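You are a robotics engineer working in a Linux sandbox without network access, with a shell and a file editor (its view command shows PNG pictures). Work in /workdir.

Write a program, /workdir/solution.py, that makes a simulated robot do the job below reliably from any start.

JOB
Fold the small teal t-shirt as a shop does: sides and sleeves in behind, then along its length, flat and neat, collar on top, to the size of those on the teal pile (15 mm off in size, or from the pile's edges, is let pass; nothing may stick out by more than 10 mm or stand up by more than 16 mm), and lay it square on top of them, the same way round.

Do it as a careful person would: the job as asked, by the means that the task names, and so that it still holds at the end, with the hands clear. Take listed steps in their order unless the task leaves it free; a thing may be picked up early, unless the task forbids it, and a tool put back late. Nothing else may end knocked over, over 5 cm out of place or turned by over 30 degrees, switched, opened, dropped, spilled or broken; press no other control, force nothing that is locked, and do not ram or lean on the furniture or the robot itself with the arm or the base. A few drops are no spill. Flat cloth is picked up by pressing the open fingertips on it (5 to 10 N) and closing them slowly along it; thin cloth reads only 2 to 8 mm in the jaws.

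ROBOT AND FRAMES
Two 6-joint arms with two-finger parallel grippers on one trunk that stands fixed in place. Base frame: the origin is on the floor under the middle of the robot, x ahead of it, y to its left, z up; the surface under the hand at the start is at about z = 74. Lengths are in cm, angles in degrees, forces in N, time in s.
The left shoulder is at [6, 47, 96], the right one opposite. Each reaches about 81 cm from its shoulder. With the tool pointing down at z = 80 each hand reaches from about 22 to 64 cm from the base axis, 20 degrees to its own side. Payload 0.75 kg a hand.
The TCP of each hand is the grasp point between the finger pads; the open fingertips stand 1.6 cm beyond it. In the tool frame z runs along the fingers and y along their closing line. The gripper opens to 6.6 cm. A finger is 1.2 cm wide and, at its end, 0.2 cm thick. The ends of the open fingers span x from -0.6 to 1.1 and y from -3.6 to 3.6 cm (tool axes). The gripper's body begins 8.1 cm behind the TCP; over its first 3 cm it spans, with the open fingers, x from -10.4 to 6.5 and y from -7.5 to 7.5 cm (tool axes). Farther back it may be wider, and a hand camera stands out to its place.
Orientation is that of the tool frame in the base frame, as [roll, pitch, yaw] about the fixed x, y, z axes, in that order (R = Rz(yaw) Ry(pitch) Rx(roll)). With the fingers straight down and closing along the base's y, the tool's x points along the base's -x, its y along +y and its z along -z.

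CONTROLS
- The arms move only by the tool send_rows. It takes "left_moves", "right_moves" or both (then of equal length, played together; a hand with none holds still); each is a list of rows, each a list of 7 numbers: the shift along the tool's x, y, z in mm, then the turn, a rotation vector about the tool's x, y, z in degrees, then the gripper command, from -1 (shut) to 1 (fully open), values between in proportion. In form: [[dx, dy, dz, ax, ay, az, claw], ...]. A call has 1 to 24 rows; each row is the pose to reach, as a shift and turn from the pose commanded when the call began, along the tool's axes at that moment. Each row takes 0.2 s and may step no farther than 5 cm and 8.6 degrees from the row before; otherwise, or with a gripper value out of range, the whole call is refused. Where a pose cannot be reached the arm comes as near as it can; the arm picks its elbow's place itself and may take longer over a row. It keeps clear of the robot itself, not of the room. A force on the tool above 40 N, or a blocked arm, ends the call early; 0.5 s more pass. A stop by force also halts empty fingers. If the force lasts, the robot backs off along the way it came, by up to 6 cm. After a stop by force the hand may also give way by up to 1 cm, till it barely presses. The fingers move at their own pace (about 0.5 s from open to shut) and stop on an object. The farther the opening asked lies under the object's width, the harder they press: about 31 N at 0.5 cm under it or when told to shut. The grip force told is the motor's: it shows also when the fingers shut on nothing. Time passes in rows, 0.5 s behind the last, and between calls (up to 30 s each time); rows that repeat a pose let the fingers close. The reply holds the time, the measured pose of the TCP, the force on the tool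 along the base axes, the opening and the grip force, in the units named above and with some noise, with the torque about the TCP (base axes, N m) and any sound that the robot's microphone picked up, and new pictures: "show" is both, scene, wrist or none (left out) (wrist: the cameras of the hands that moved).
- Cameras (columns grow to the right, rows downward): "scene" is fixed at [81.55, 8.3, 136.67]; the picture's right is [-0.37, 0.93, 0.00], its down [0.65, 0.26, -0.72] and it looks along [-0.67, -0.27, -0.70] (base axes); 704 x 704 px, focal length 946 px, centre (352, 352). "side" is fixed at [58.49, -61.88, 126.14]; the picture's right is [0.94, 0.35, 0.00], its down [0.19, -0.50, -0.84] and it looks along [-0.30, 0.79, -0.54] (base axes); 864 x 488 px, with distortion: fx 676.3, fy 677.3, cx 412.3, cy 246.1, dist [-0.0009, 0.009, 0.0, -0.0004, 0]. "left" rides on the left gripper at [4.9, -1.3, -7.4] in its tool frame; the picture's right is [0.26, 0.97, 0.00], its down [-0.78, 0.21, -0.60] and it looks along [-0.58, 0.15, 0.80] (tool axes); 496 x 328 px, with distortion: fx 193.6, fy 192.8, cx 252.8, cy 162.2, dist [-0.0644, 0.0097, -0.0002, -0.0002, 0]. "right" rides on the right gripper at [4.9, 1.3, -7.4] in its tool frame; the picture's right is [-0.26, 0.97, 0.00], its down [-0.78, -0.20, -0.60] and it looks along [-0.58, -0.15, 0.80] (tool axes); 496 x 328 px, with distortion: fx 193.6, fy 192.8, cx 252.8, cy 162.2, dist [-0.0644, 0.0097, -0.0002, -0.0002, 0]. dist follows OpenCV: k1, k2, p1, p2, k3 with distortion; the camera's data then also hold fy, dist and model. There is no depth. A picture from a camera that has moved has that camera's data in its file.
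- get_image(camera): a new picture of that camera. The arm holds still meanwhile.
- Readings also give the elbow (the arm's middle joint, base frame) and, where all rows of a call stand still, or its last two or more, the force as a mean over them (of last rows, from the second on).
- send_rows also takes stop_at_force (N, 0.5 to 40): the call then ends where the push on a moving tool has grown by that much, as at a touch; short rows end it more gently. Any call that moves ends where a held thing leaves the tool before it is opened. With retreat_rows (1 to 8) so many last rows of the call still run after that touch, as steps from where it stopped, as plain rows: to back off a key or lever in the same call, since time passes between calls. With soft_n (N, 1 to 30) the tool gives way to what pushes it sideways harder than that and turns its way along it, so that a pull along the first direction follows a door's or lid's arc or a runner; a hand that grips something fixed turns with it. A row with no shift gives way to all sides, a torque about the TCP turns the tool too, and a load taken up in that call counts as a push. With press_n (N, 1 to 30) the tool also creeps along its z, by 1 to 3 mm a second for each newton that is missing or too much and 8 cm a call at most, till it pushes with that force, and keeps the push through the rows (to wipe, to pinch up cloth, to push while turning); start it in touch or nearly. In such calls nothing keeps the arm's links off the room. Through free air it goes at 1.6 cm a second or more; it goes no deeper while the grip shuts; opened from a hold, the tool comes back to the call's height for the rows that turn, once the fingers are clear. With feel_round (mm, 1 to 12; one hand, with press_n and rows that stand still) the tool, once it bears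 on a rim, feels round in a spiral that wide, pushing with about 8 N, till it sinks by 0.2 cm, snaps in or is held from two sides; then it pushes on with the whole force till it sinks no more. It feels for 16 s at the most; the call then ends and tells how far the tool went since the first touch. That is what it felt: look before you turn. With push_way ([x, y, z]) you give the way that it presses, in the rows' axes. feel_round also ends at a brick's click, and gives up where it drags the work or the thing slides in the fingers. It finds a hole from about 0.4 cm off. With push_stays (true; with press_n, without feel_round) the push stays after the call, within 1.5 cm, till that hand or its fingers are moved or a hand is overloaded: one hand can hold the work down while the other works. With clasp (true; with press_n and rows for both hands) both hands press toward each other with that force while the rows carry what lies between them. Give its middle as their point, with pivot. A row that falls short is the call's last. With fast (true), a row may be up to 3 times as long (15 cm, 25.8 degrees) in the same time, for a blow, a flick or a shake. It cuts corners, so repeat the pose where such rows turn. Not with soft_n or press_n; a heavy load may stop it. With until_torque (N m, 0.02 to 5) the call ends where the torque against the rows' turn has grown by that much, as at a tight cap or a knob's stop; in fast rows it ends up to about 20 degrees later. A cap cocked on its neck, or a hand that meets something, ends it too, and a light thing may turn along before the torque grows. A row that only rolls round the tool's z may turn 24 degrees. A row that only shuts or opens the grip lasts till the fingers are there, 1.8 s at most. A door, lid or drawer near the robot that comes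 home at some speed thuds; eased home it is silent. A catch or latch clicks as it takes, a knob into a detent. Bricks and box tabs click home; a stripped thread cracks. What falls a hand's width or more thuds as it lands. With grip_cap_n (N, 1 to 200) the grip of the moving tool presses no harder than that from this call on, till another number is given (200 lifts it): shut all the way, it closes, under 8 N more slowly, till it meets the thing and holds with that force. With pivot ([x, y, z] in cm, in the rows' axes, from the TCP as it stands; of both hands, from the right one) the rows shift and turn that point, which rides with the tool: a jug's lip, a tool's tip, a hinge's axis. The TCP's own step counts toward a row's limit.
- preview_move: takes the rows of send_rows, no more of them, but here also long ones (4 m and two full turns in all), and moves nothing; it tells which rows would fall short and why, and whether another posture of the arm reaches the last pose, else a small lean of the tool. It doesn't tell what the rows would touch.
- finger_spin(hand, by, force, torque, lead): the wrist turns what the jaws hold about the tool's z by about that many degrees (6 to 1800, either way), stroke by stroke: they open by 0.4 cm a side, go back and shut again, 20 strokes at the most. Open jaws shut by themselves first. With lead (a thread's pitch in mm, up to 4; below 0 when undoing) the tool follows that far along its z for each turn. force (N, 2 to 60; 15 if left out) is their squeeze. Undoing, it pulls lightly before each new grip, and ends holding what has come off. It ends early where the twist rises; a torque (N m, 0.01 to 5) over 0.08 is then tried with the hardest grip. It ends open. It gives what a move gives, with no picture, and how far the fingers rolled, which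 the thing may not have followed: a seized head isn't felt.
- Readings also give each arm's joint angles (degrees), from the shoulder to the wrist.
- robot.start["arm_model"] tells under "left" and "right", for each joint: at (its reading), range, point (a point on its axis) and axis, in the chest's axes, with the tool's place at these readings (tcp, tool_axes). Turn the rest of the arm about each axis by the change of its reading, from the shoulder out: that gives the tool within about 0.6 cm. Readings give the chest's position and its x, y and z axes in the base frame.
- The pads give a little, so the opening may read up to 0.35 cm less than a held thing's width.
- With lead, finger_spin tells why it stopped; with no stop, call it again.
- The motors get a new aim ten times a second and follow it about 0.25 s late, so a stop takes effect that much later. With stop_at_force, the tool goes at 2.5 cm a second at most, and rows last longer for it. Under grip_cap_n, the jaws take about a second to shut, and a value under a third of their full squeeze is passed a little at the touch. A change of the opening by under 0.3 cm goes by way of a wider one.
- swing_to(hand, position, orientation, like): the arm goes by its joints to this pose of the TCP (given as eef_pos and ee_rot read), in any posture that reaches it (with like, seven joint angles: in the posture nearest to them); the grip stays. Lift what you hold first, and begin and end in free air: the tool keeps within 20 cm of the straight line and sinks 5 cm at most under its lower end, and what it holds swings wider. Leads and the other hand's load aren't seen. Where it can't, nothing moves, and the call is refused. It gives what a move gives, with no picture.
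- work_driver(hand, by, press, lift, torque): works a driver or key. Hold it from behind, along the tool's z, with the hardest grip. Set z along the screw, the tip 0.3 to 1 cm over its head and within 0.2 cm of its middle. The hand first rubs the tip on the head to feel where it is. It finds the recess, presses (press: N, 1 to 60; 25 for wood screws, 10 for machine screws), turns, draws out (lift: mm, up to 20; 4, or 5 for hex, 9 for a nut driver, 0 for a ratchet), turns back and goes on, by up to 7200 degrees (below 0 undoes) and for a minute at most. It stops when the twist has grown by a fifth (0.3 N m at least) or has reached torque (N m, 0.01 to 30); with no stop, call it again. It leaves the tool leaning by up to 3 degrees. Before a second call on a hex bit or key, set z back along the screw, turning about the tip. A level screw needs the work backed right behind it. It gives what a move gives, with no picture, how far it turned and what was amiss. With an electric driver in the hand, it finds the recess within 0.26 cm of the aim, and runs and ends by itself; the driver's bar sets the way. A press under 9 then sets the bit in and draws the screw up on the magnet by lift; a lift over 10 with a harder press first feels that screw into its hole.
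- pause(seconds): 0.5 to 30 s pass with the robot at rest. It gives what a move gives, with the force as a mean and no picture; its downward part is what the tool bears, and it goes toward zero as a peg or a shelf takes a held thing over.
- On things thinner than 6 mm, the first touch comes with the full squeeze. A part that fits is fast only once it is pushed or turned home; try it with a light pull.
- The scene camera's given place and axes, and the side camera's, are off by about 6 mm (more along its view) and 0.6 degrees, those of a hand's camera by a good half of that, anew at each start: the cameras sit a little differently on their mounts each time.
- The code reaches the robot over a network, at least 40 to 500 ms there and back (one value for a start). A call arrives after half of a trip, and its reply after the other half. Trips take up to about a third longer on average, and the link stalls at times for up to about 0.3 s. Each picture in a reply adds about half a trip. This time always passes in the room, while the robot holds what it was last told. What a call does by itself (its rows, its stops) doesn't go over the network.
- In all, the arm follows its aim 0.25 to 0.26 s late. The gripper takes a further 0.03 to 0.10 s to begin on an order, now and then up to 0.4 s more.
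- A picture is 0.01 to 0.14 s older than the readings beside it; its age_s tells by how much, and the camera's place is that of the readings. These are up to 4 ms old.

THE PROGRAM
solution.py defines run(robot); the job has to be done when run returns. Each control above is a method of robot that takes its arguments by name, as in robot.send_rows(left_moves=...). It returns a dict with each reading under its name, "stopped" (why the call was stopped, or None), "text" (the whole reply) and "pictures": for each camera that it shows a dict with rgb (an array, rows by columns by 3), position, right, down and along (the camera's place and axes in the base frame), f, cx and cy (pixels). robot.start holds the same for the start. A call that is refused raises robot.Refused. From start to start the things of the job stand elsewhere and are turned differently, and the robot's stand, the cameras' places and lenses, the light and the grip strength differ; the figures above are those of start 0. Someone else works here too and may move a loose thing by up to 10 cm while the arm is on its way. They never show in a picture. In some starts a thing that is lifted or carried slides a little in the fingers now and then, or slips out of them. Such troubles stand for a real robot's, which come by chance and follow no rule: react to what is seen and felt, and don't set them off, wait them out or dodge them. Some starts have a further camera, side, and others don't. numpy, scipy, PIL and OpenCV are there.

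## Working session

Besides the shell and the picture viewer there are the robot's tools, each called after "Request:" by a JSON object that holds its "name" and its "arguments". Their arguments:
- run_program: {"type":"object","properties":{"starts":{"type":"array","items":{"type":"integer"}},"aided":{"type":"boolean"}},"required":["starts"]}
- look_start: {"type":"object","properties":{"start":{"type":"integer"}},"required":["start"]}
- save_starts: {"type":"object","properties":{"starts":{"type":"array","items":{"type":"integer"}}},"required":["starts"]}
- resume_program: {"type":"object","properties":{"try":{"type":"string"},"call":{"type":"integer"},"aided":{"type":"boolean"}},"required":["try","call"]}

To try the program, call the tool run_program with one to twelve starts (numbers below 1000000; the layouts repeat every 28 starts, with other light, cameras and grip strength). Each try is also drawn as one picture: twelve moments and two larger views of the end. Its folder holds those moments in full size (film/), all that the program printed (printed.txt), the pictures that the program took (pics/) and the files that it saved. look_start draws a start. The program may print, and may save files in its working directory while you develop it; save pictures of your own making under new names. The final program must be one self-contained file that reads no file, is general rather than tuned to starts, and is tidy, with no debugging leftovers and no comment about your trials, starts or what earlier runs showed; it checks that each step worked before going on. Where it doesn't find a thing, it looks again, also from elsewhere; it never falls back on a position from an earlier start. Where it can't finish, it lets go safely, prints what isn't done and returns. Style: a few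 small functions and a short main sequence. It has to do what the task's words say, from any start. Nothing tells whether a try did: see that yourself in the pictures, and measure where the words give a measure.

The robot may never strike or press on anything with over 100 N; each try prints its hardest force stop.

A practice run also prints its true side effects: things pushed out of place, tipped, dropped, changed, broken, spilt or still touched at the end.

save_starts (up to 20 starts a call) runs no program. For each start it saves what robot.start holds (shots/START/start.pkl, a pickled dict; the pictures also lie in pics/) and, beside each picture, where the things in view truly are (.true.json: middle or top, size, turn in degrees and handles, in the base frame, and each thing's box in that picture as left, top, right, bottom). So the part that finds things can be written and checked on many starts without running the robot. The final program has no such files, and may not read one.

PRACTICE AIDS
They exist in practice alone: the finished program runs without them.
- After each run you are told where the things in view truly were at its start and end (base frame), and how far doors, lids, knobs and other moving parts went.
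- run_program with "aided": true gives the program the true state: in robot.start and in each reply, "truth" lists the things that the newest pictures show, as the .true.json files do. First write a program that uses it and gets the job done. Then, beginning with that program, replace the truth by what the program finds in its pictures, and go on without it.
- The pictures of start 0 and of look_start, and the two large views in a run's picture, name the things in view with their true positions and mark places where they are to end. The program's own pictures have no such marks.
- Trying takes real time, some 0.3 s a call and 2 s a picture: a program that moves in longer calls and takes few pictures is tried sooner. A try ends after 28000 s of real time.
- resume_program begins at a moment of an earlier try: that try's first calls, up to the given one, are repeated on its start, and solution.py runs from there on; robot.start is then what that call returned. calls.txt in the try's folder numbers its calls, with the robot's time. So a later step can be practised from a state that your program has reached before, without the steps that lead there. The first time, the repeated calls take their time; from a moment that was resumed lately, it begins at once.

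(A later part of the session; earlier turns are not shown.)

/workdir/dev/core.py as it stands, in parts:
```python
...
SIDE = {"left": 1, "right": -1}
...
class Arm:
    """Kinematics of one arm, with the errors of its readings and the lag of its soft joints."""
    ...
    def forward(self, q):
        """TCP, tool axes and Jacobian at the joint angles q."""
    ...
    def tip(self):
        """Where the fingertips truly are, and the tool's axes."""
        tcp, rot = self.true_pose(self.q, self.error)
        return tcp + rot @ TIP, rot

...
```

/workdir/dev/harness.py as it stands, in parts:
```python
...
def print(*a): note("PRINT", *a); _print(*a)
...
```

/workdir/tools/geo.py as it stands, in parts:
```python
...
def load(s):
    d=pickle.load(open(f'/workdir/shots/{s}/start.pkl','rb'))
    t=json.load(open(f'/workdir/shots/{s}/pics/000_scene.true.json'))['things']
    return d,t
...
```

View /tmp/a.png

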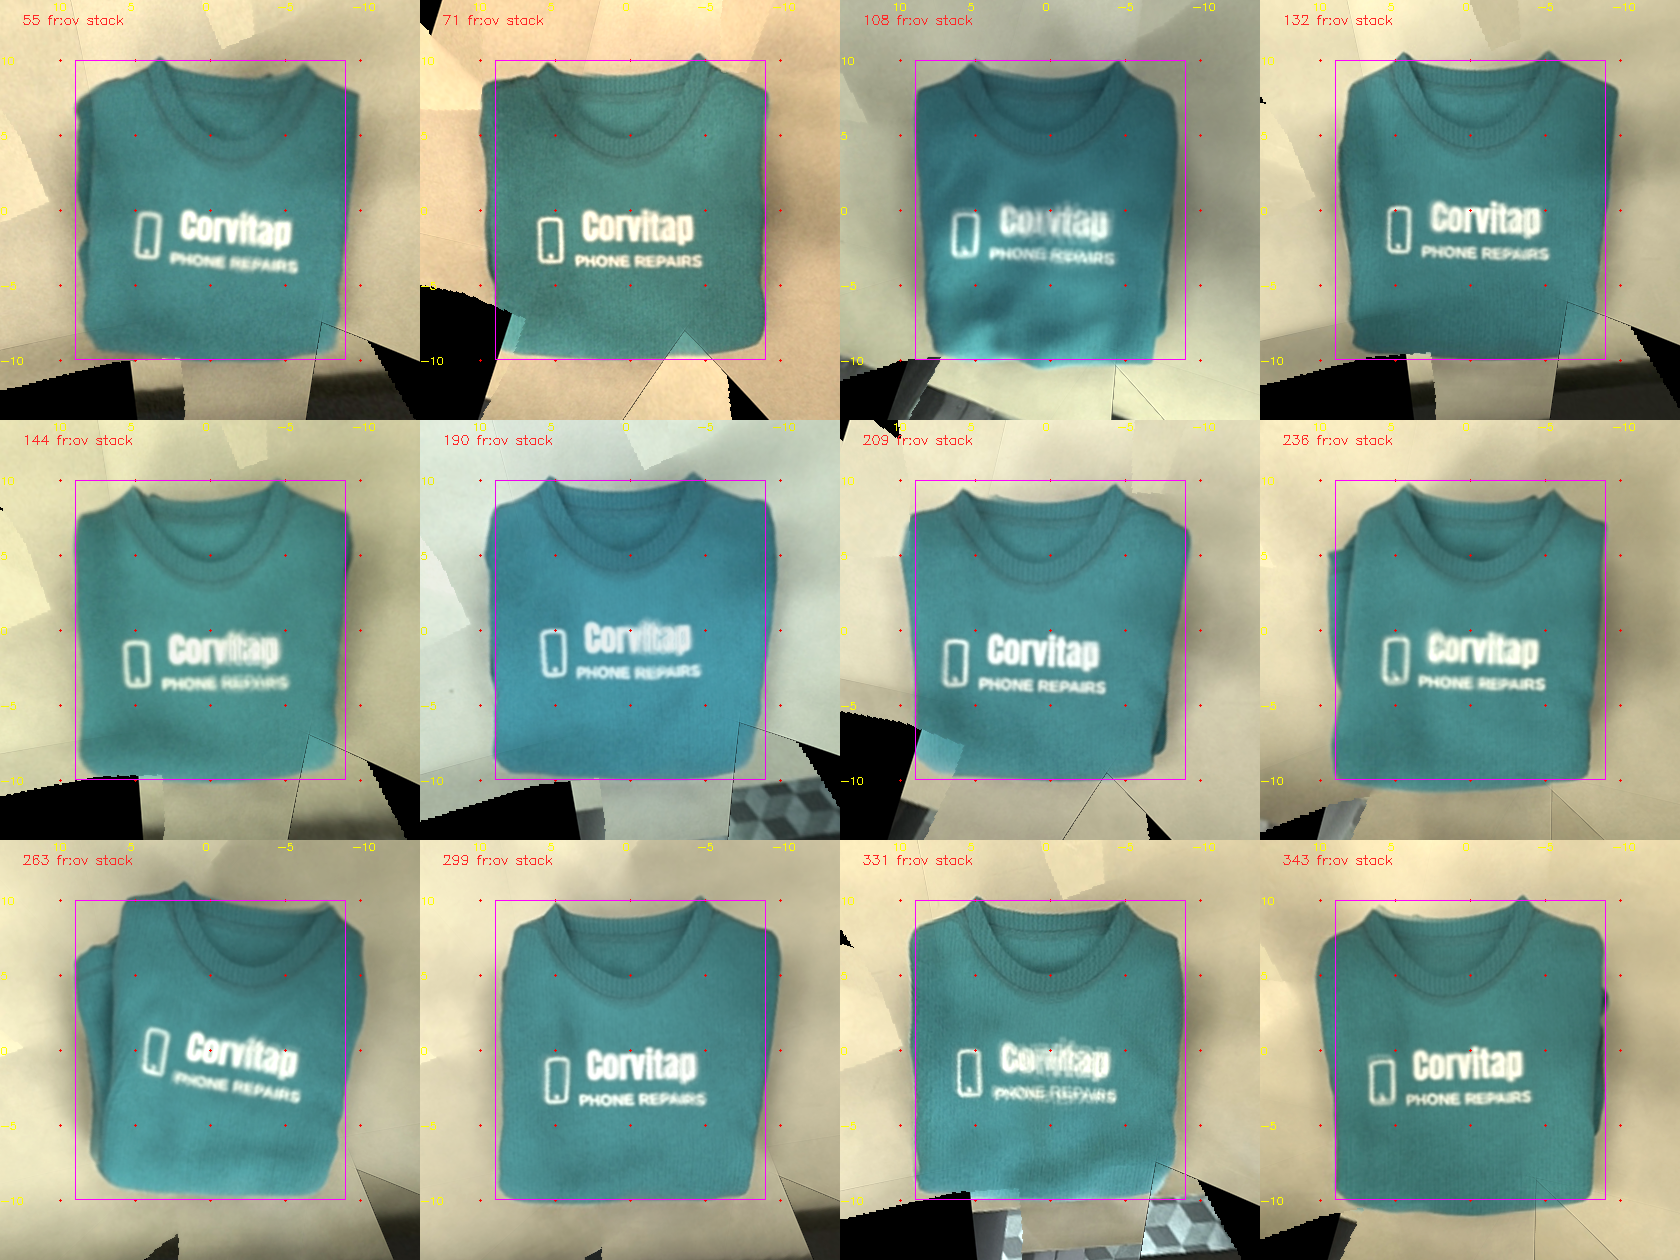

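```bash
cd /workdir && S=55,71,108,132,144,190,209,236,263,299,331,343; python tools/skew.py 022 263,55,343,190 | sed 's/ \+/ /g'; grep -n "fit\|shoved\|along" runs/022_start263/notes.txt | grep -v " t [0-9]" | cut -c1-200; NOFIT=1 python tools/show.py /tmp/a.png 4 470 022 263,55,190 'fr:ov turned+' 'hung:left' 'hung:right' 'hung:side@44,-17,90,18' 2>&1 | tail -3
```

```text
263 packet [ 37.6 11.5 176.8 9.6 8.5 9. ] pile [ 35.4 -17.3 -5.7]
 ready L[-10.4 20.3 26.2] R[-15.4 -26. 20. ] neck[-17.9 -0.3 0.2] mid[-8.9 -0.4 1.1] hem[-18.6 2.3 0.6][-19.2 -2.5 0.2]
 pressed left L[-1.3 6.2 0.9] R[-1.7 -6.3 8. ] neck[-17.8 -0.2 0.2] mid[-8.8 -0.3 1.1] hem[-18.5 2.5 0.6][-19.2 -2.4 0.2]
 pinched left L[-3.2 6.3 0.8] R[-1.7 -6.4 7.9] neck[-17.6 0. 0.2] mid[-8.7 -0.1 1.1] hem[-18.2 2.8 0.6][-18.9 -2.1 0.2]
 pressed right L[-3.3 6.3 0.8] R[-1.4 -5.9 1. ] neck[-17.6 -0.2 0.2] mid[-8.7 -0.1 1. ] hem[-18.3 2.6 0.6][-18.9 -2.5 0.2]
 pinched right L[-3.4 6.4 0.8] R[-3. -5.6 1.1] neck[-17.4 -0.7 0.2] mid[-8.7 -0.2 1. ] hem[-18.2 2. 0.6][-18.6 -3. 0.2]
 hung L[12.1 5.8 27.7] R[12.3 -6.1 28.5] neck[13.8 -2.3 11.3] mid[12. -0.9 21.3] hem[11. 3.2 11.8][11.4 -6. 11.8]
 placed L[-6.4 6.1 7.9] R[-6.5 -6. 8.2] neck[ 9.4 -2.4 6.3] mid[-0.4 -0.6 7.5] hem[6.8 4.7 7.3][ 8.2 -6.4 6.8]
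 poured L[-9.9 6. 13.8] R[-9.9 -5.9 13.9] neck[ 9.6 -2.7 6.2] mid[-0.5 -0.7 7.4] hem[6.9 4.6 7.2][ 8.1 -6.7 6.6]
 squeezed L[3.9 9.3 6.5] R[ 4. -9.2 6.7] neck[ 9.5 -2.6 6.3] mid[-0.5 -0.7 7.4] hem[6.9 4.6 7.2][ 8.3 -6.3 7.3]
 squared L[ 3.8 12.9 11.9] R[ 3.8 -12.9 12. ] neck[ 9.5 -2.6 6.2] mid[-0.5 -0.7 7.4] hem[6.9 4.6 7.2][ 8.3 -6.4 6.8]
 patted L[-1.2 3.4 11. ] R[-1.2 -3.4 11.5] neck[ 9.7 -2.8 6.2] mid[-0.5 -0.7 7.2] hem[7.1 4.6 6.7][ 8.3 -6.9 6.5]
55 packet [ 37.4 10.8 177.3 9.6 9. 9.5] pile [ 35.5 -17.3 -5. ]
 ready L[-10.2 21.2 25.9] R[-15.6 -25.4 20.2] neck[-18.5 -1.1 0.2] mid[-9.6 -0.5 1.1] hem[-19.8 4. 0.5][-19.7 -4.1 0.2]
 pressed left L[-1.6 6.1 1. ] R[-1.5 -6.3 8.1] neck[-18.5 -1. 0.2] mid[-9.6 -0.5 1. ] hem[-19.9 4.2 0.5][-19.7 -4.1 0.2]
 pinched left L[-3.6 6. 1.1] R[-1.5 -6.3 8. ] neck[-18.3 -0.8 0.2] mid[-9.7 -0.3 1. ] hem[-19.7 4.5 0.5][-19.6 -3.8 0.2]
 pressed right L[-3.6 6. 1.1] R[-1.4 -6. 0.8] neck[-18.3 -0.9 0.2] mid[-9.7 -0.3 1. ] hem[-19.8 4.4 0.5][-19.6 -3.9 0.2]
 pinched right L[-3.7 6. 1.1] R[-3. -6.1 0.9] neck[-18.1 -1.4 0.2] mid[-9.6 -0.5 1. ] hem[-19.7 3.8 0.4][-19.1 -4.5 0.2]
 hung L[12.3 5.9 27.8] R[12.1 -6.3 28.5] neck[13.1 -2.3 11.7] mid[11.5 -1. 21.5] hem[10.9 4.4 10.7][10.6 -6.2 11.8]
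 placed L[-6.2 6.2 8. ] R[-6.5 -5.8 8. ] neck[ 8.1 -1.4 6.8] mid[-1.3 -0.4 7.3] hem[8. 7.1 7.7][ 7.9 -6.2 7. ]
 poured L[-10.4 5.9 13.2] R[-9.9 -6.1 13.7] neck[ 8.2 -1.6 6.6] mid[-1.5 -0.5 7.3] hem[8. 7. 7.4][ 8. -6.3 6.8]
 squeezed L[4.2 9.6 5.5] R[ 4. -9.6 5.4] neck[ 8.2 -1.6 6.5] mid[-1.5 -0.4 7.3] hem[8. 7. 7.4][ 8. -6.3 7. ]
 squared L[ 3.8 12.9 11.7] R[ 3.9 -13. 11.6] neck[ 8.2 -1.6 6.5] mid[-1.5 -0.5 7.3] hem[8. 7. 7.4][ 8. -6.3 6.9]
 patted L[-1.2 3.5 10.8] R[-1.2 -3.5 11.2] neck[ 8.1 -1.6 6.4] mid[-1.6 -0.5 7.1] hem[7.9 7. 6.5][ 7.9 -6.4 6.7]
343 packet [ 37.9 11.5 175.1 9.3 9.1 8.8] pile [ 39.5 -17.5 17.3]
 ready L[-11. 20.3 26.2] R[ -9.6 -25.8 19.8] neck[-18.7 0.1 0.2] mid[-9. -0. 1.1] hem[-18.2 3.5 0.6][-17.7 -4.1 0.6]
 pressed left L[-1.7 5.9 0.9] R[-1.8 -6.4 8.4] neck[-18.6 0.3 0.2] mid[-8.9 0.1 1. ] hem[-18. 3.6 0.6][-17.7 -4. 0.6]
 pinched left L[-3.6 6. 1. ] R[-1.9 -6.4 8.3] neck[-18.3 0.7 0.2] mid[-8.8 0.4 1.1] hem[-17.7 4.1 0.6][-17.4 -3.7 0.6]
 pressed right L[-3.7 6. 1. ] R[-1.4 -6.1 1. ] neck[-18.3 0.5 0.2] mid[-8.8 0.4 1. ] hem[-17.8 4. 0.6][-17.3 -4. 0.6]
 pinched right L[-3.7 6. 1. ] R[-2.7 -6. 1.1] neck[-17.9 -0.2 0.2] mid[-8.6 0.2 1. ] hem[-17.6 3.3 0.6][-16.6 -4.6 0.6]
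 hung L[12.5 6. 27.5] R[12.3 -5.9 28.8] neck[12.7 -1.2 10.6] mid[12. -0. 21.4] hem[10.6 4.3 11.8][10.4 -6.3 14. ]
 placed L[-6. 5.8 7.9] R[-6.5 -5.9 8.3] neck[8.9 0.9 6.3] mid[-0.9 0.5 7.5] hem[6.3 6.6 7. ][ 4.5 -7.1 7.5]
 poured L[-10.3 6.1 12.6] R[-9.8 -5.8 13.7] neck[8.7 1.5 6.3] mid[-1.4 0.7 7.4] hem[6.5 6.6 7. ][ 4.8 -7.1 7.4]
 squeezed L[4.2 9.7 5.6] R[ 3.9 -9.6 5.3] neck[8.8 1.5 6.3] mid[-1.4 0.7 7.4] hem[6.6 6.4 7.2][ 4.8 -7.1 7.4]
 squared L[ 3.8 12.8 11.9] R[ 3.9 -13. 11.6] neck[8.8 1.5 6.3] mid[-1.4 0.7 7.4] hem[6.5 6.5 7.1][ 4.8 -7.1 7.4]
 patted L[-1.1 3.8 10.5] R[-1.5 -3.3 11.2] neck[9. 1.7 6.3] mid[-1.5 0.7 7.1] hem[6.6 6.8 6.6][ 5.3 -7.5 7.2]
190 packet [ 37.6 10.5 177.7 9.5 9.6 9.6] pile [ 37.1 -17.1 -8.4]
 ready L[-10. 21.5 26.2] R[-13.7 -24.9 19.8] neck[-17.8 0.9 0.2] mid[-8.6 -0.1 1. ] hem[-18.9 4.9 0.4][-18.5 -4. 0.6]
 pressed left L[-1.6 6.1 1.1] R[-1.6 -6.1 8.2] neck[-17.7 1. 0.2] mid[-8.6 -0.1 1. ] hem[-18.8 5.1 0.4][-18.4 -3.9 0.6]
 pinched left L[-3.4 6.1 1.2] R[-1.6 -6.1 8.1] neck[-17.4 1.4 0.2] mid[-8.5 0.2 1. ] hem[-18.4 5.7 0.4][-18.3 -3.4 0.6]
 pressed right L[-3.4 6.1 1.2] R[-1.5 -6. 0.7] neck[-17.4 1.3 0.2] mid[-8.5 0.2 0.9] hem[-18.5 5.6 0.4][-18.2 -3.5 0.6]
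 pinched right L[-3.5 6.1 1.2] R[-3.2 -6. 0.8] neck[-17.2 0.9 0.2] mid[-8.4 0.2 0.9] hem[-18.4 5.1 0.4][-17.7 -4.1 0.6]
 hung L[12.2 5.9 27.6] R[12.4 -6.4 28.8] neck[14. -1. 11.1] mid[12.6 -0.8 21.3] hem[11.2 4. 10.8][11.9 -6.3 12.6]
 placed L[-6.2 6.2 7.7] R[-6.5 -5.8 8.1] neck[9.3 0.9 6.3] mid[0.1 0.2 7.5] hem[8.9 7.4 5.8][ 7.4 -5.5 7. ]
 poured L[-10.4 5.8 13.3] R[-9.8 -5.9 13.8] neck[9.6 0.9 6.3] mid[-0.1 0.2 7.4] hem[8.9 7.4 5.8][ 7.7 -5.4 6.8]
 squeezed L[4. 9.2 6.6] R[ 4. -9.2 6.4] neck[9.7 0.9 6.3] mid[-0.1 0.1 7.4] hem[9. 7.1 5.9][ 7.7 -5.4 6.7]
 squared L[ 3.8 12.9 11.6] R[ 3.9 -12.8 11.7] neck[9.7 0.9 6.3] mid[-0.1 0.1 7.4] hem[8.9 7.2 5.9][ 7.7 -5.4 6.7]
 patted L[-1.4 3.6 10.3] R[-1. -3.3 11.4] neck[9.6 0.5 6.3] mid[-0.2 0.1 7.1] hem[9.1 7.4 6. ][ 8. -5.7 6.5]
1:[0 0s] {'cfold': 9.6, 'hfold': 8.6, 'roll': 22, 'sb': 1.6, 'hu': 1.7, 'hb': 1.5, 'lay': 1.7, 'lin': 1.1, 'lb': 1.8, 'uf': 20.55, 'tv': 6, 'tb': 3.5, 'end': -10.2, 'hdip': 6, 'qz': 0.6, 'qv': 9.2, 'q
5:[47 182s] fit shirt [26.15, 2.3, -1.9] [0.91] guess [26.64, 0.57, -0.06] start [25.64, 1.57, -0.06]
10:[57 262s] fit shirt [26.91, 2.19, -3.25] [0.79] guess [27.38, 0.57, 0.49] start [26.47, 2.68, -5.51]
11:[63 272s] fit shirt [26.84, 2.09, -3.02] [0.94] guess [27.38, 0.57, 0.49] start [26.4, 1.63, -2.51]
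16:[73 348s] fit shirt [27.05, 1.45, -2.31] [0.7] guess [27.56, 0.62, 0.34] start [26.56, 0.62, 0.34]
17:[79 358s] fit shirt [26.83, 1.29, -1.77] [0.81] guess [27.56, 0.62, 0.34] start [26.56, 0.62, 0.34]
35:[106 629s] fit side-1 [26.38, 0.03, -0.63, 7.22, 8.09] [0.94] guess [26.83, 1.29, -1.77] start [26.24, 0.23, 1.23]
53:[134 965s] fit side1 [25.86, 0.79, -0.97, 7.35, 8.41, 7.66, 8.54] [1.0] guess [26.38, 0.03, -0.63] start [25.38, 0.03, -0.63]
77:[170 1427s] fit packet [56.84, 0.56, -2.58, 9.53, 8.06, 8.69] [0.89] guess [55.86, 0.35, -0.97] start [56.86, 0.35, -3.97]
82:[182 1609s] fit turned [36.71, 11.09, 103.19, 9.51, 9.23, 8.35] [0.84] guess [37.03, 10.74, 106.0] start [37.03, 10.74, 97.0]
87:[193 1723s] fit turned [37.6, 11.54, 176.85, 9.64, 8.48, 8.96] [0.82] guess [37.32, 10.85, 178.5] start [38.32, 11.85, 178.5]
91:[202 1744s] fit pile [29.81, -37.51, -6.2] [0.27, 0.27, 0.63, 0.65, 0.33, 0.39, 0.53, 0.52] guess [38.0, -43.0, 0.0] start [31.0, -38.0, -123.0]
92:[210 1766s] fit pile [29.78, -37.55, -6.32] [0.38, 0.41, 0.84, 0.82, 0.34, 0.44, 0.64, 0.65] guess [38.0, -43.0, 0.0] start [30.0, -38.0, -114.0]
99:[213 1791s] along -1.16 goal [35.0, -17.0, -8.0]
101:[223 1817s] fit pile [35.36, -17.25, -5.68] [0.95] guess [35.0, -17.0, -8.0] start [35.0, -17.0, -2.0]
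151:[294 2711s] fit stack [35.69, -17.98, -8.53, 10.13, 7.71, 10.12] [0.77] guess [35.36, -17.25, -5.68] start [36.36, -18.25, -8.68]
152:[302 2728s] fit stack [35.76, -17.95, -8.08, 10.19, 7.73, 10.02] [0.81] guess [35.36, -17.25, -5.68] start [36.36, -17.25, -5.68]
160:[306 2797s] along 2.37 goal [29.78, -37.55, -6.32]
162:[315 2813s] fit pile [31.82, -38.47, -11.04, 10.06, 7.64, 10.19] [0.71] guess [29.78, -37.55, -6.32] start [32.78, -38.55, -9.32]
163:[323 2828s] fit pile [31.94, -38.46, -10.82, 10.15, 7.66, 10.12] [0.8] guess [29.78, -37.55, -6.32] start [32.78, -38.55, -9.32]
```

View /tmp/a.png

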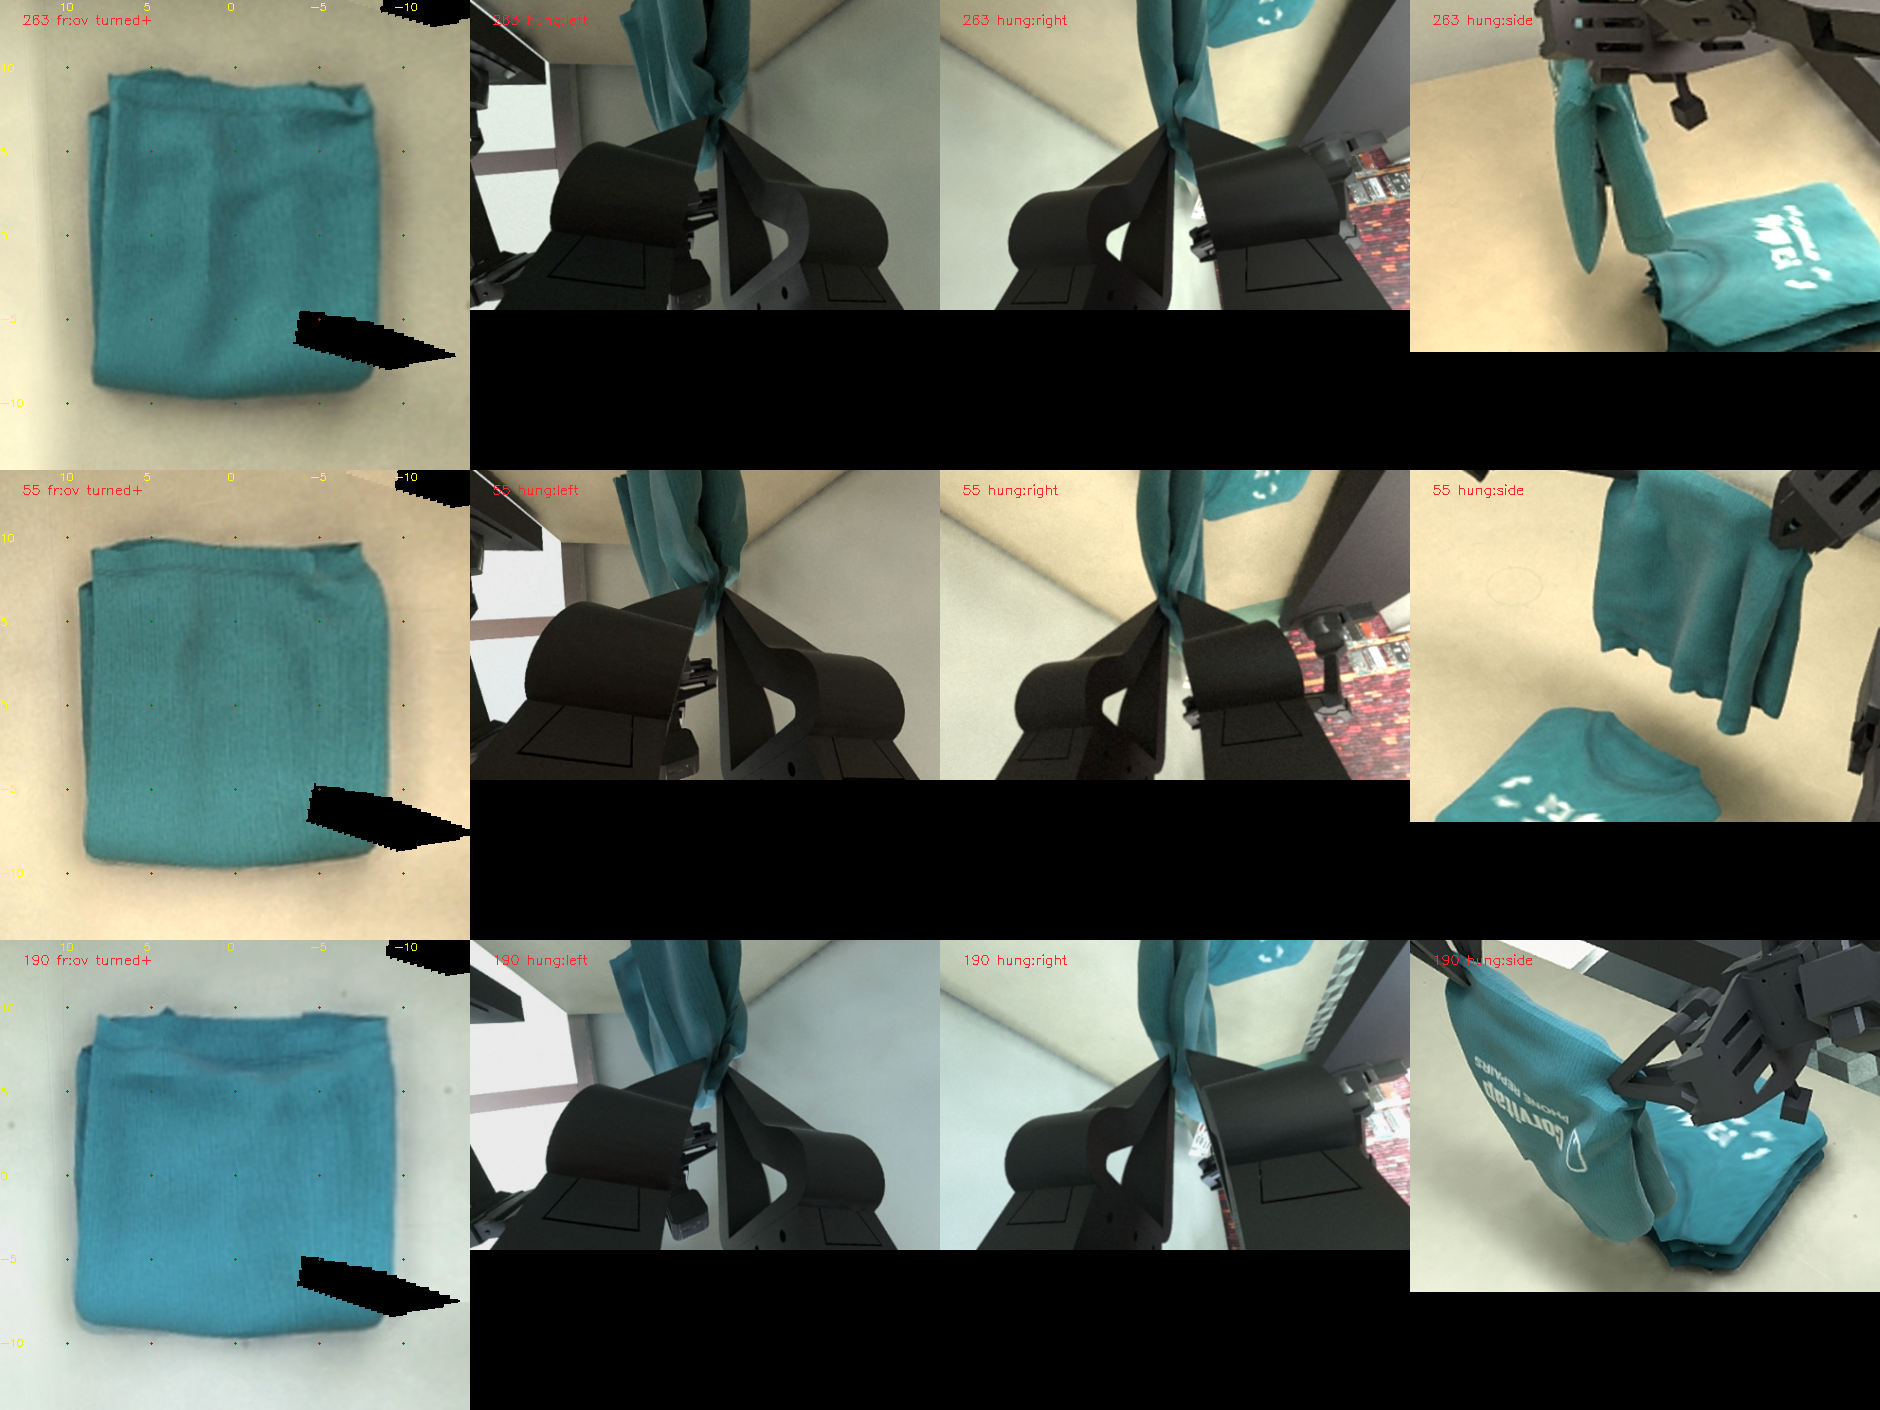

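```bash
cd /workdir && S=55,71,108,132,144,190,209,236,263,299,331,343; for s in ${S//,/ }; do echo -n "$s: "; grep "fit shirt \[\|fit side-\?1 \[" runs/022_start$s/notes.txt | sed 's/.*fit \([a-z0-9-]*\) \(\[[^]]*\]\) \(\[[^]]*\]\).*/\1\2\3/' | tr '\n' ' '; echo; done; sed -n 33,52p runs/022_start343/notes.txt | grep -v '!!' | cut -c1-230; python tools/hem.py 022 $S | cut -c1-150;  NOFIT=1 python tools/show.py /tmp/a.png 6 310 022 $S 'fr:ov turned+@-12,12,-12,12,1' 2>&1 | tail -3
```

```text
55: shirt[26.51, 0.67, -1.39][0.82] side-1[26.29, -0.68, -0.55, 8.49, 8.42][0.89] side1[25.85, 0.59, -1.65, 9.1, 8.91, 7.66, 8.31][0.99] 
71: shirt[26.25, 0.96, -1.62][0.91] side-1[25.87, -0.65, -0.27, 8.82, 8.75][0.91] side1[25.63, 0.18, -1.16, 9.21, 8.99, 8.89, 8.88][0.99] 
108: shirt[26.7, 0.34, 0.04][0.86] side-1[26.36, -1.54, 1.92, 7.23, 8.39][0.92] side1[25.82, -0.74, 1.53, 7.78, 8.55, 7.62, 8.43][0.99] 
132: shirt[26.93, -0.05, 0.27][0.86] side-1[26.57, -1.61, 2.07, 7.88, 8.42][0.94] side1[26.04, -0.59, 1.08, 8.18, 8.59, 7.72, 8.53][1.0] 
144: shirt[26.58, 0.51, 0.62][0.88] side-1[26.33, -0.86, 1.88, 8.43, 8.1][0.93] side1[25.85, 0.52, 0.25, 8.78, 8.47, 7.96, 8.77][0.99] 
190: shirt[26.36, 0.65, -1.35][0.85] side-1[26.05, -0.51, -0.51, 8.66, 8.39][0.92] side1[25.62, 0.54, -1.46, 8.9, 8.84, 8.23, 9.43][0.98] 
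209: shirt[26.4, 0.24, 0.83][0.89] side-1[25.89, -1.25, 1.97, 7.16, 8.56][0.9] side1[25.43, 0.1, 0.17, 7.97, 8.63, 8.04, 8.57][0.94] 
236: shirt[27.05, -0.68, 2.34][0.77] shirt[27.0, -0.6, 1.99][0.92] side-1[26.6, -2.08, 3.59, 8.47, 8.56][0.93] side1[26.08, -0.75, 1.81, 9.05, 8.71, 8.22, 8.6][0.99] 
263: shirt[26.15, 2.3, -1.9][0.91] shirt[26.91, 2.19, -3.25][0.79] shirt[26.84, 2.09, -3.02][0.94] shirt[27.05, 1.45, -2.31][0.7] shirt[26.83, 1.29, -1.77][0.81] side-1[26.38, 0.03, -0.63, 7.22, 8.09][0.94] side1[25.86, 0.79, -0.97, 7.35, 8.41, 7.66, 8.54][1.0] 
299: shirt[19.81, -0.14, 0.87][0.92] shirt[26.25, 0.81, -0.48][0.88] side-1[26.07, -0.34, 0.65, 8.06, 8.72][0.92] side1[25.46, 0.96, -0.56, 8.94, 8.88, 7.9, 9.1][0.98] 
331: shirt[26.96, 1.48, -0.49][0.79] shirt[26.97, 1.41, -0.35][0.96] side-1[26.29, -0.35, 1.53, 7.85, 8.48][0.91] side1[25.99, 0.34, 1.08, 8.18, 8.77, 8.65, 9.52][0.97] 
343: shirt[25.77, 0.7, -1.68][0.89] side-1[25.1, -1.29, -0.04, 7.72, 8.2][0.92] side1[24.76, 0.27, -2.02, 8.81, 8.45, 7.75, 8.83][0.99] 
[87 513s] edge shift -0.05
[90 534s] pressed right t 143.3 l [53.61, 19.84, 74.35] err [1.0, -1.33, -0.55] gap 0.21 Fz 8.3 r [26.76, 13.22, 75.98] err [-0.15, -0.1, 1.08] gap 3.19 Fz 3.5
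[90 534s]       truth [[27.2, -4.7, 75.6], [25.1, 13.8, 74.2], [55.6, 21.7, 74.1], [55.3, 4.4, 75.4]] [63.3, -0.6, 74.2] 76.7
[92 546s] pinched right t 145.0 l [53.64, 19.83, 74.34] err [1.03, -1.34, -0.56] gap 0.21 Fz 7.9 r [26.75, 13.19, 75.81] err [-0.16, -0.14, 0.91] gap 2.79 Fz 2.7
[92 546s]       truth [[27.2, -4.7, 75.6], [25.1, 13.8, 74.2], [55.6, 21.7, 74.1], [55.3, 4.4, 75.4]] [63.3, -0.6, 74.2] 76.7
[95 582s] hover right t 150.1 l [53.64, 19.84, 74.29] err [1.03, -1.33, -0.61] gap 0.21 Fz 9.0 r [27.02, 13.02, 82.44] err [0.02, -0.13, 0.44] gap 6.59 Fz -0.3
[96 584s] edge shift -0.0
[99 606s] pressed right t 153.2 l [53.64, 19.83, 74.29] err [1.03, -1.34, -0.61] gap 0.21 Fz 7.9 r [26.87, 13.11, 75.8] err [-0.13, -0.04, 0.9] gap 3.59 Fz 3.2
[99 606s]       truth [[27.2, -4.7, 75.6], [25.1, 13.8, 74.2], [55.6, 21.7, 74.1], [55.3, 4.4, 75.4]] [63.3, -0.6, 74.2] 76.7
[101 619s] pinched right t 154.8 l [53.64, 19.83, 74.29] err [1.03, -1.34, -0.61] gap 0.21 Fz 7.8 r [26.87, 13.05, 75.54] err [-0.14, -0.1, 0.64] gap 3.3 Fz 2.5
[101 619s]       truth [[27.2, -4.7, 75.6], [25.1, 13.8, 74.2], [55.6, 21.7, 74.1], [55.3, 4.4, 75.4]] [63.3, -0.6, 74.2] 76.7
[104 660s] hover right t 159.9 l [53.65, 19.83, 74.29] err [1.04, -1.35, -0.61] gap 0.21 Fz 8.2 r [26.91, 13.29, 82.54] err [-0.2, 0.31, 0.54] gap 6.59 Fz 1.6
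[105 662s] edge shift -0.0
    55 left inner(u,in,z) [ 3.3   1.33 -0.02] dip 2.0 lean 25 gap 0.17 tip moved [-0.26 -0.51] far corner moved [-0.8 -0.9]
    71 left inner(u,in,z) [2.46 1.38 0.43] dip 2.6 lean 23 gap 0.17 tip moved [-0.19 -0.62] far corner moved [-1.1 -1.3]
   108 left inner(u,in,z) [2.77 1.54 0.45] dip 2.5 lean 28 gap 0.00 tip moved [-0.16 -0.46] far corner moved [-0.7 -0.8]
   108 left inner(u,in,z) [2.51 1.44 0.47] dip 1.9 lean 26 gap 0.19 tip moved [-0.1  -0.88] far corner moved [-0.5 -1. ]
   132 left inner(u,in,z) [2.69 1.61 0.49] dip 2.8 lean 31 gap 0.16 tip moved [-0.16 -0.5 ] far corner moved [-0.9 -1.3]
   144 left inner(u,in,z) [3.33 2.12 0.21] dip 2.5 lean 26 gap 0.22 tip moved [-0.3  -0.64] far corner moved [-0.7 -1. ]
   190 left inner(u,in,z) [2.49 1.73 0.28] dip 2.1 lean 24 gap 0.22 tip moved [-0.27 -0.73] far corner moved [-0.9 -1. ]
   209 left inner(u,in,z) [2.5  2.06 0.47] dip 2.5 lean 25 gap 0.23 tip moved [-0.4  -0.77] far corner moved [-1.1 -1.3]
   236 left inner(u,in,z) [2.22 1.9  0.73] dip 3.9 lean 34 gap 0.15 tip moved [-0.49 -0.66] far corner moved [-0.9 -1.3]
   263 left inner(u,in,z) [2.52 1.23 0.42] dip 3.1 lean 23 gap 0.18 tip moved [-0.34 -0.48] far corner moved [-1.3 -1.2]
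   299 left inner(u,in,z) [3.36 1.76 0.46] dip 2.8 lean 26 gap 0.20 tip moved [-0.26 -0.51] far corner moved [-0.6 -0.9]
   331 left inner(u,in,z) [2.62 1.48 0.49] dip 2.8 lean 23 gap 0.00 tip moved [-0.28 -0.35] far corner moved [-1.  -0.9]
   331 left inner(u,in,z) [2.05 1.95 0.49] dip 2.9 lean 23 gap 0.25 tip moved [-0.47 -0.47] far corner moved [-0.7 -0.9]
   343 left inner(u,in,z) [2.96 2.08 0.15] dip 1.9 lean 23 gap 0.21 tip moved [-0.25 -0.41] far corner moved [-1.2 -1.7]
    55 right inner(u,in,z) [2.79 1.55 0.25] dip 2.3 lean 27 gap 0.21 tip moved [-0.18 -0.49] far corner moved [-0.4 -0.7]
    71 right inner(u,in,z) [ 2.17  1.51 -0.04] dip 2.5 lean 25 gap 0.23 tip moved [-0.21 -0.46] far corner moved [-0.3 -0.6]
   108 right inner(u,in,z) [ 2.52  1.19 -0.19] dip 2.1 lean 22 gap 0.24 tip moved [-0.22 -0.48] far corner moved [-0.3 -0.7]
   132 right inner(u,in,z) [2.74 1.04 0.13] dip 2.2 lean 22 gap 0.20 tip moved [-0.26 -0.44] far corner moved [-0.6 -0.7]
   144 right inner(u,in,z) [3.03 1.35 0.23] dip 2.3 lean 24 gap 0.22 tip moved [-0.2  -0.54] far corner moved [-0.5 -0.9]
   190 right inner(u,in,z) [ 2.05  1.32 -0.01] dip 1.7 lean 26 gap 0.22 tip moved [-0.23 -0.52] far corner moved [-0.5 -0.9]
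   209 right inner(u,in,z) [ 2.26  1.76 -0.23] dip 2.4 lean 21 gap 0.23 tip moved [-0.35 -0.51] far corner moved [-0.4 -0.7]
   236 right inner(u,in,z) [2.89 1.76 0.05] dip 3.9 lean 20 gap 0.23 tip moved [-0.3  -0.61] far corner moved [-0.5 -0.8]
   263 right inner(u,in,z) [2.37 1.05 0.33] dip 2.7 lean 30 gap 0.18 tip moved [-0.37 -0.37] far corner moved [-0.5 -0.8]
   299 right inner(u,in,z) [3.49 0.81 0.01] dip 2.8 lean 28 gap 0.22 tip moved [-0.21 -0.34] far corner moved [-0.6 -0.7]
   331 right inner(u,in,z) [2.25 0.89 0.63] dip 3.2 lean 26 gap 0.22 tip moved [-0.1  -0.52] far corner moved [-0.4 -0.7]
   343 right inner(u,in,z) [2.46 1.96 1.84] dip 2.3 lean 21 gap 2.79 tip moved [-0.81 -1.34] far corner moved [ 0. -0.]
   343 right inner(u,in,z) [2.69 2.23 1.66] dip 2.0 lean 20 gap 3.30 tip moved [-0.92 -1.48] far corner moved [ 0. -0.]
   343 right inner(u,in,z) [2.81 2.35 0.93] dip 1.8 lean 20 gap 0.23 tip moved [-0.17 -0.71] far corner moved [-0.3 -0.5]
```

View /tmp/a.png

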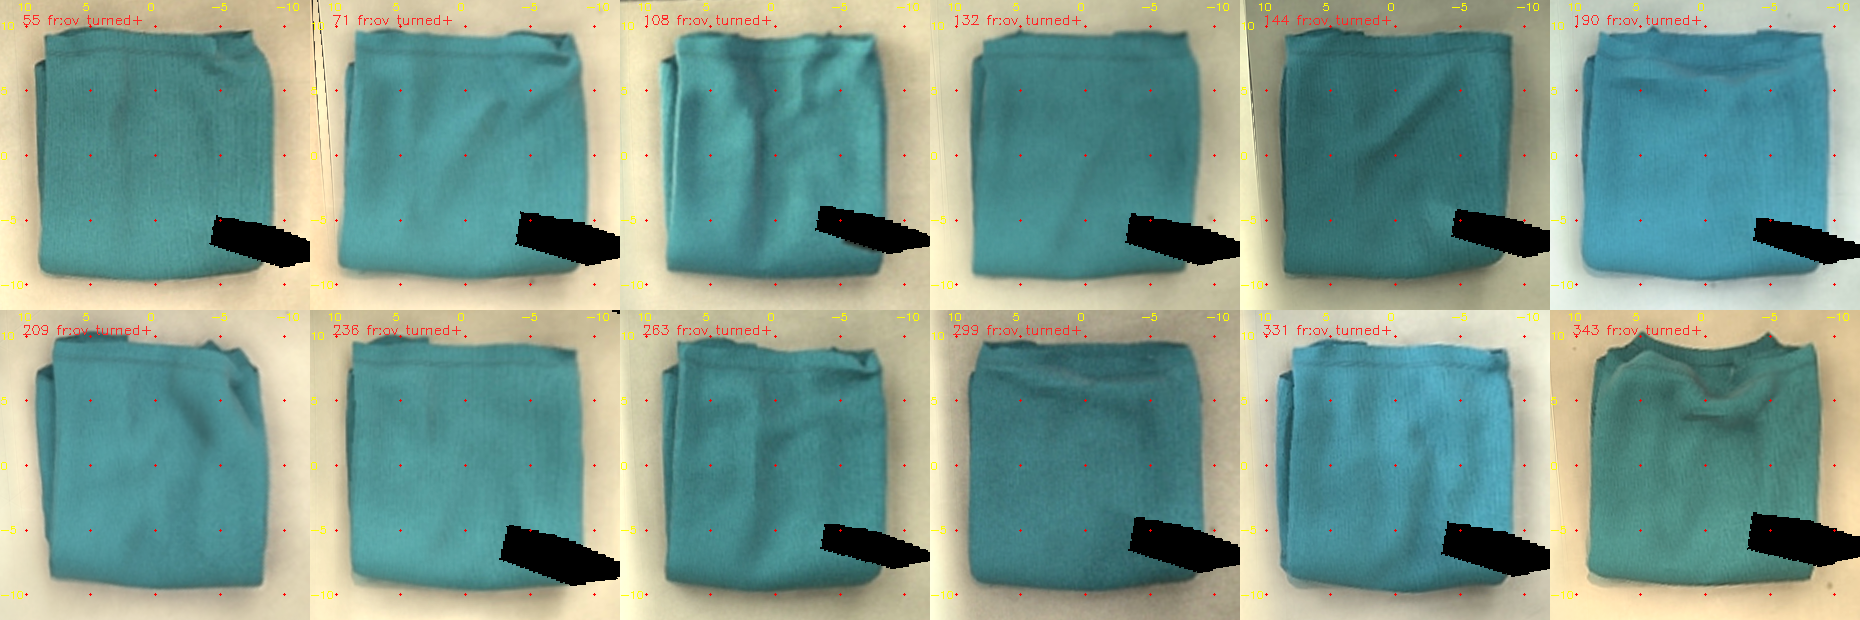

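```bash
cd /workdir && grep -h "fit side1 \[" runs/01[6-9]*/notes.txt runs/02*/notes.txt | sed 's/.*side1 \[\([0-9.]*\),.*/\1/' | sort -n | tr '\n' ' '; echo; python - <<'E'
import pickle,numpy as np,glob,sys
sys.path[:0]=['/workdir/dev']
import core as C
np.set_printoptions(precision=1,suppress=True,linewidth=200)
for d in sorted(glob.glob('/workdir/runs/02[12]_start*')):
    log=pickle.load(open(d+'/log.pkl','rb')); out=[]
    for l in log:
        if l[0]=='state':
            if l[1]=='fit side1': break
            if l[1].startswith('pressed'):
                n=l[1].split()[1]; a=C.Arm.__new__(C.Arm); a.__dict__.update(l[3][n]); tip,rot=a.tip()
                if tip[0]>40: continue
                p,R,_=a.forward(a.q); out.append(f"{n[0]} tip {tip[0]:.1f} read {p[0]:.1f} cam {(p+R@[4.9,-1.3*C.SIDE[n],-7.4])}")
    print(d[-9:],out[0],'|',out[-1])
E
```

```text
24.76 25.03 25.11 25.25 25.29 25.38 25.43 25.44 25.44 25.46 25.54 25.54 25.59 25.62 25.63 25.66 25.67 25.69 25.73 25.79 25.79 25.82 25.85 25.85 25.85 25.85 25.86 25.87 25.95 25.96 25.98 25.99 26.04 26.04 26.04 26.05 26.08 26.12 26.16 26.18 26.21 26.31 26.31 26.32 26.33 26.35 26.38 26.38 26.4 26.42 26.44 26.45 26.56 26.56 26.58 26.6 26.6 26.65 26.74 27.12 
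21_start0 l tip 29.0 read 29.4 cam [ 22.1 -11.2  80.1] | r tip 27.8 read 26.9 cam [20.2 10.7 81.2]
1_start12 l tip 28.7 read 28.1 cam [ 20.6 -11.7  80.3] | r tip 28.3 read 27.7 cam [20.5 12.1 80.5]
1_start13 l tip 28.5 read 27.8 cam [ 20.8 -11.6  80.7] | r tip 28.1 read 28.5 cam [21.7 11.3 80.8]
1_start15 l tip 28.4 read 27.8 cam [ 20.4 -12.3  80.5] | r tip 27.6 read 27.2 cam [20.3 11.4 81.2]
1_start20 l tip 28.4 read 27.8 cam [ 20.2 -11.8  80. ] | r tip 28.3 read 27.9 cam [20.7 11.  80.9]
1_start22 l tip 28.0 read 27.6 cam [ 20.3 -12.1  80.2] | l tip 28.4 read 28.0 cam [ 20.6 -12.4  80.2]
1_start24 l tip 29.5 read 28.7 cam [ 21.2 -12.   79.9] | r tip 27.8 read 27.5 cam [20.6 10.1 81.3]
1_start25 l tip 28.5 read 27.9 cam [ 20.6 -11.9  80.4] | r tip 27.4 read 27.3 cam [20.6 10.7 81.3]
1_start27 l tip 28.9 read 28.4 cam [ 21.4 -11.   80.5] | r tip 27.2 read 26.4 cam [19.7  9.6 81.8]
21_start3 l tip 28.6 read 27.3 cam [ 19.7 -12.4  80.1] | r tip 28.1 read 28.2 cam [21.3 10.7 81.3]
21_start4 l tip 28.2 read 27.4 cam [ 20.6 -10.9  81.1] | r tip 27.5 read 27.7 cam [20.5 11.1 80.9]
21_start9 l tip 28.0 read 27.3 cam [ 20.6 -10.7  81.2] | r tip 27.9 read 27.6 cam [20.1 11.9 80.6]
_start108 l tip 28.6 read 28.0 cam [ 20.7 -11.3  80.2] | r tip 27.9 read 27.4 cam [20.1 10.8 80.7]
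_start132 l tip 28.9 read 28.2 cam [ 20.6 -11.9  79.8] | r tip 27.8 read 27.5 cam [20.4 10.5 81.1]
_start144 l tip 28.8 read 27.8 cam [ 20.5 -11.7  80.3] | r tip 27.8 read 27.9 cam [20.8 10.8 80.9]
_start190 l tip 28.2 read 27.9 cam [ 20.9 -11.2  80.6] | r tip 28.1 read 27.4 cam [20.  12.2 80.2]
_start209 l tip 28.8 read 27.9 cam [ 20.7 -11.6  80.6] | r tip 27.5 read 27.9 cam [21.3 10.6 81. ]
_start236 l tip 29.6 read 28.7 cam [ 20.7 -12.2  79.3] | r tip 27.7 read 27.2 cam [20.3 10.7 80.9]
_start263 l tip 28.3 read 27.8 cam [ 20.9 -10.8  81.1] | r tip 28.4 read 28.3 cam [20.8 12.5 80.2]
_start299 l tip 28.1 read 27.8 cam [ 20.8 -10.4  80.9] | r tip 28.1 read 27.3 cam [19.6 12.  80. ]
_start331 l tip 28.9 read 28.9 cam [ 22.2 -10.5  81.2] | r tip 27.5 read 26.6 cam [19.4 11.6 80.8]
_start343 l tip 27.6 read 27.5 cam [ 20.4 -10.9  80.5] | r tip 26.9 read 26.0 cam [19.  11.3 82.1]
2_start55 l tip 28.4 read 27.9 cam [ 20.8 -10.8  80.5] | r tip 28.4 read 27.4 cam [20.  11.4 80.6]
2_start71 l tip 27.8 read 27.2 cam [ 20.  -11.6  80.8] | r tip 27.8 read 27.2 cam [19.8 11.7 80.6]
```

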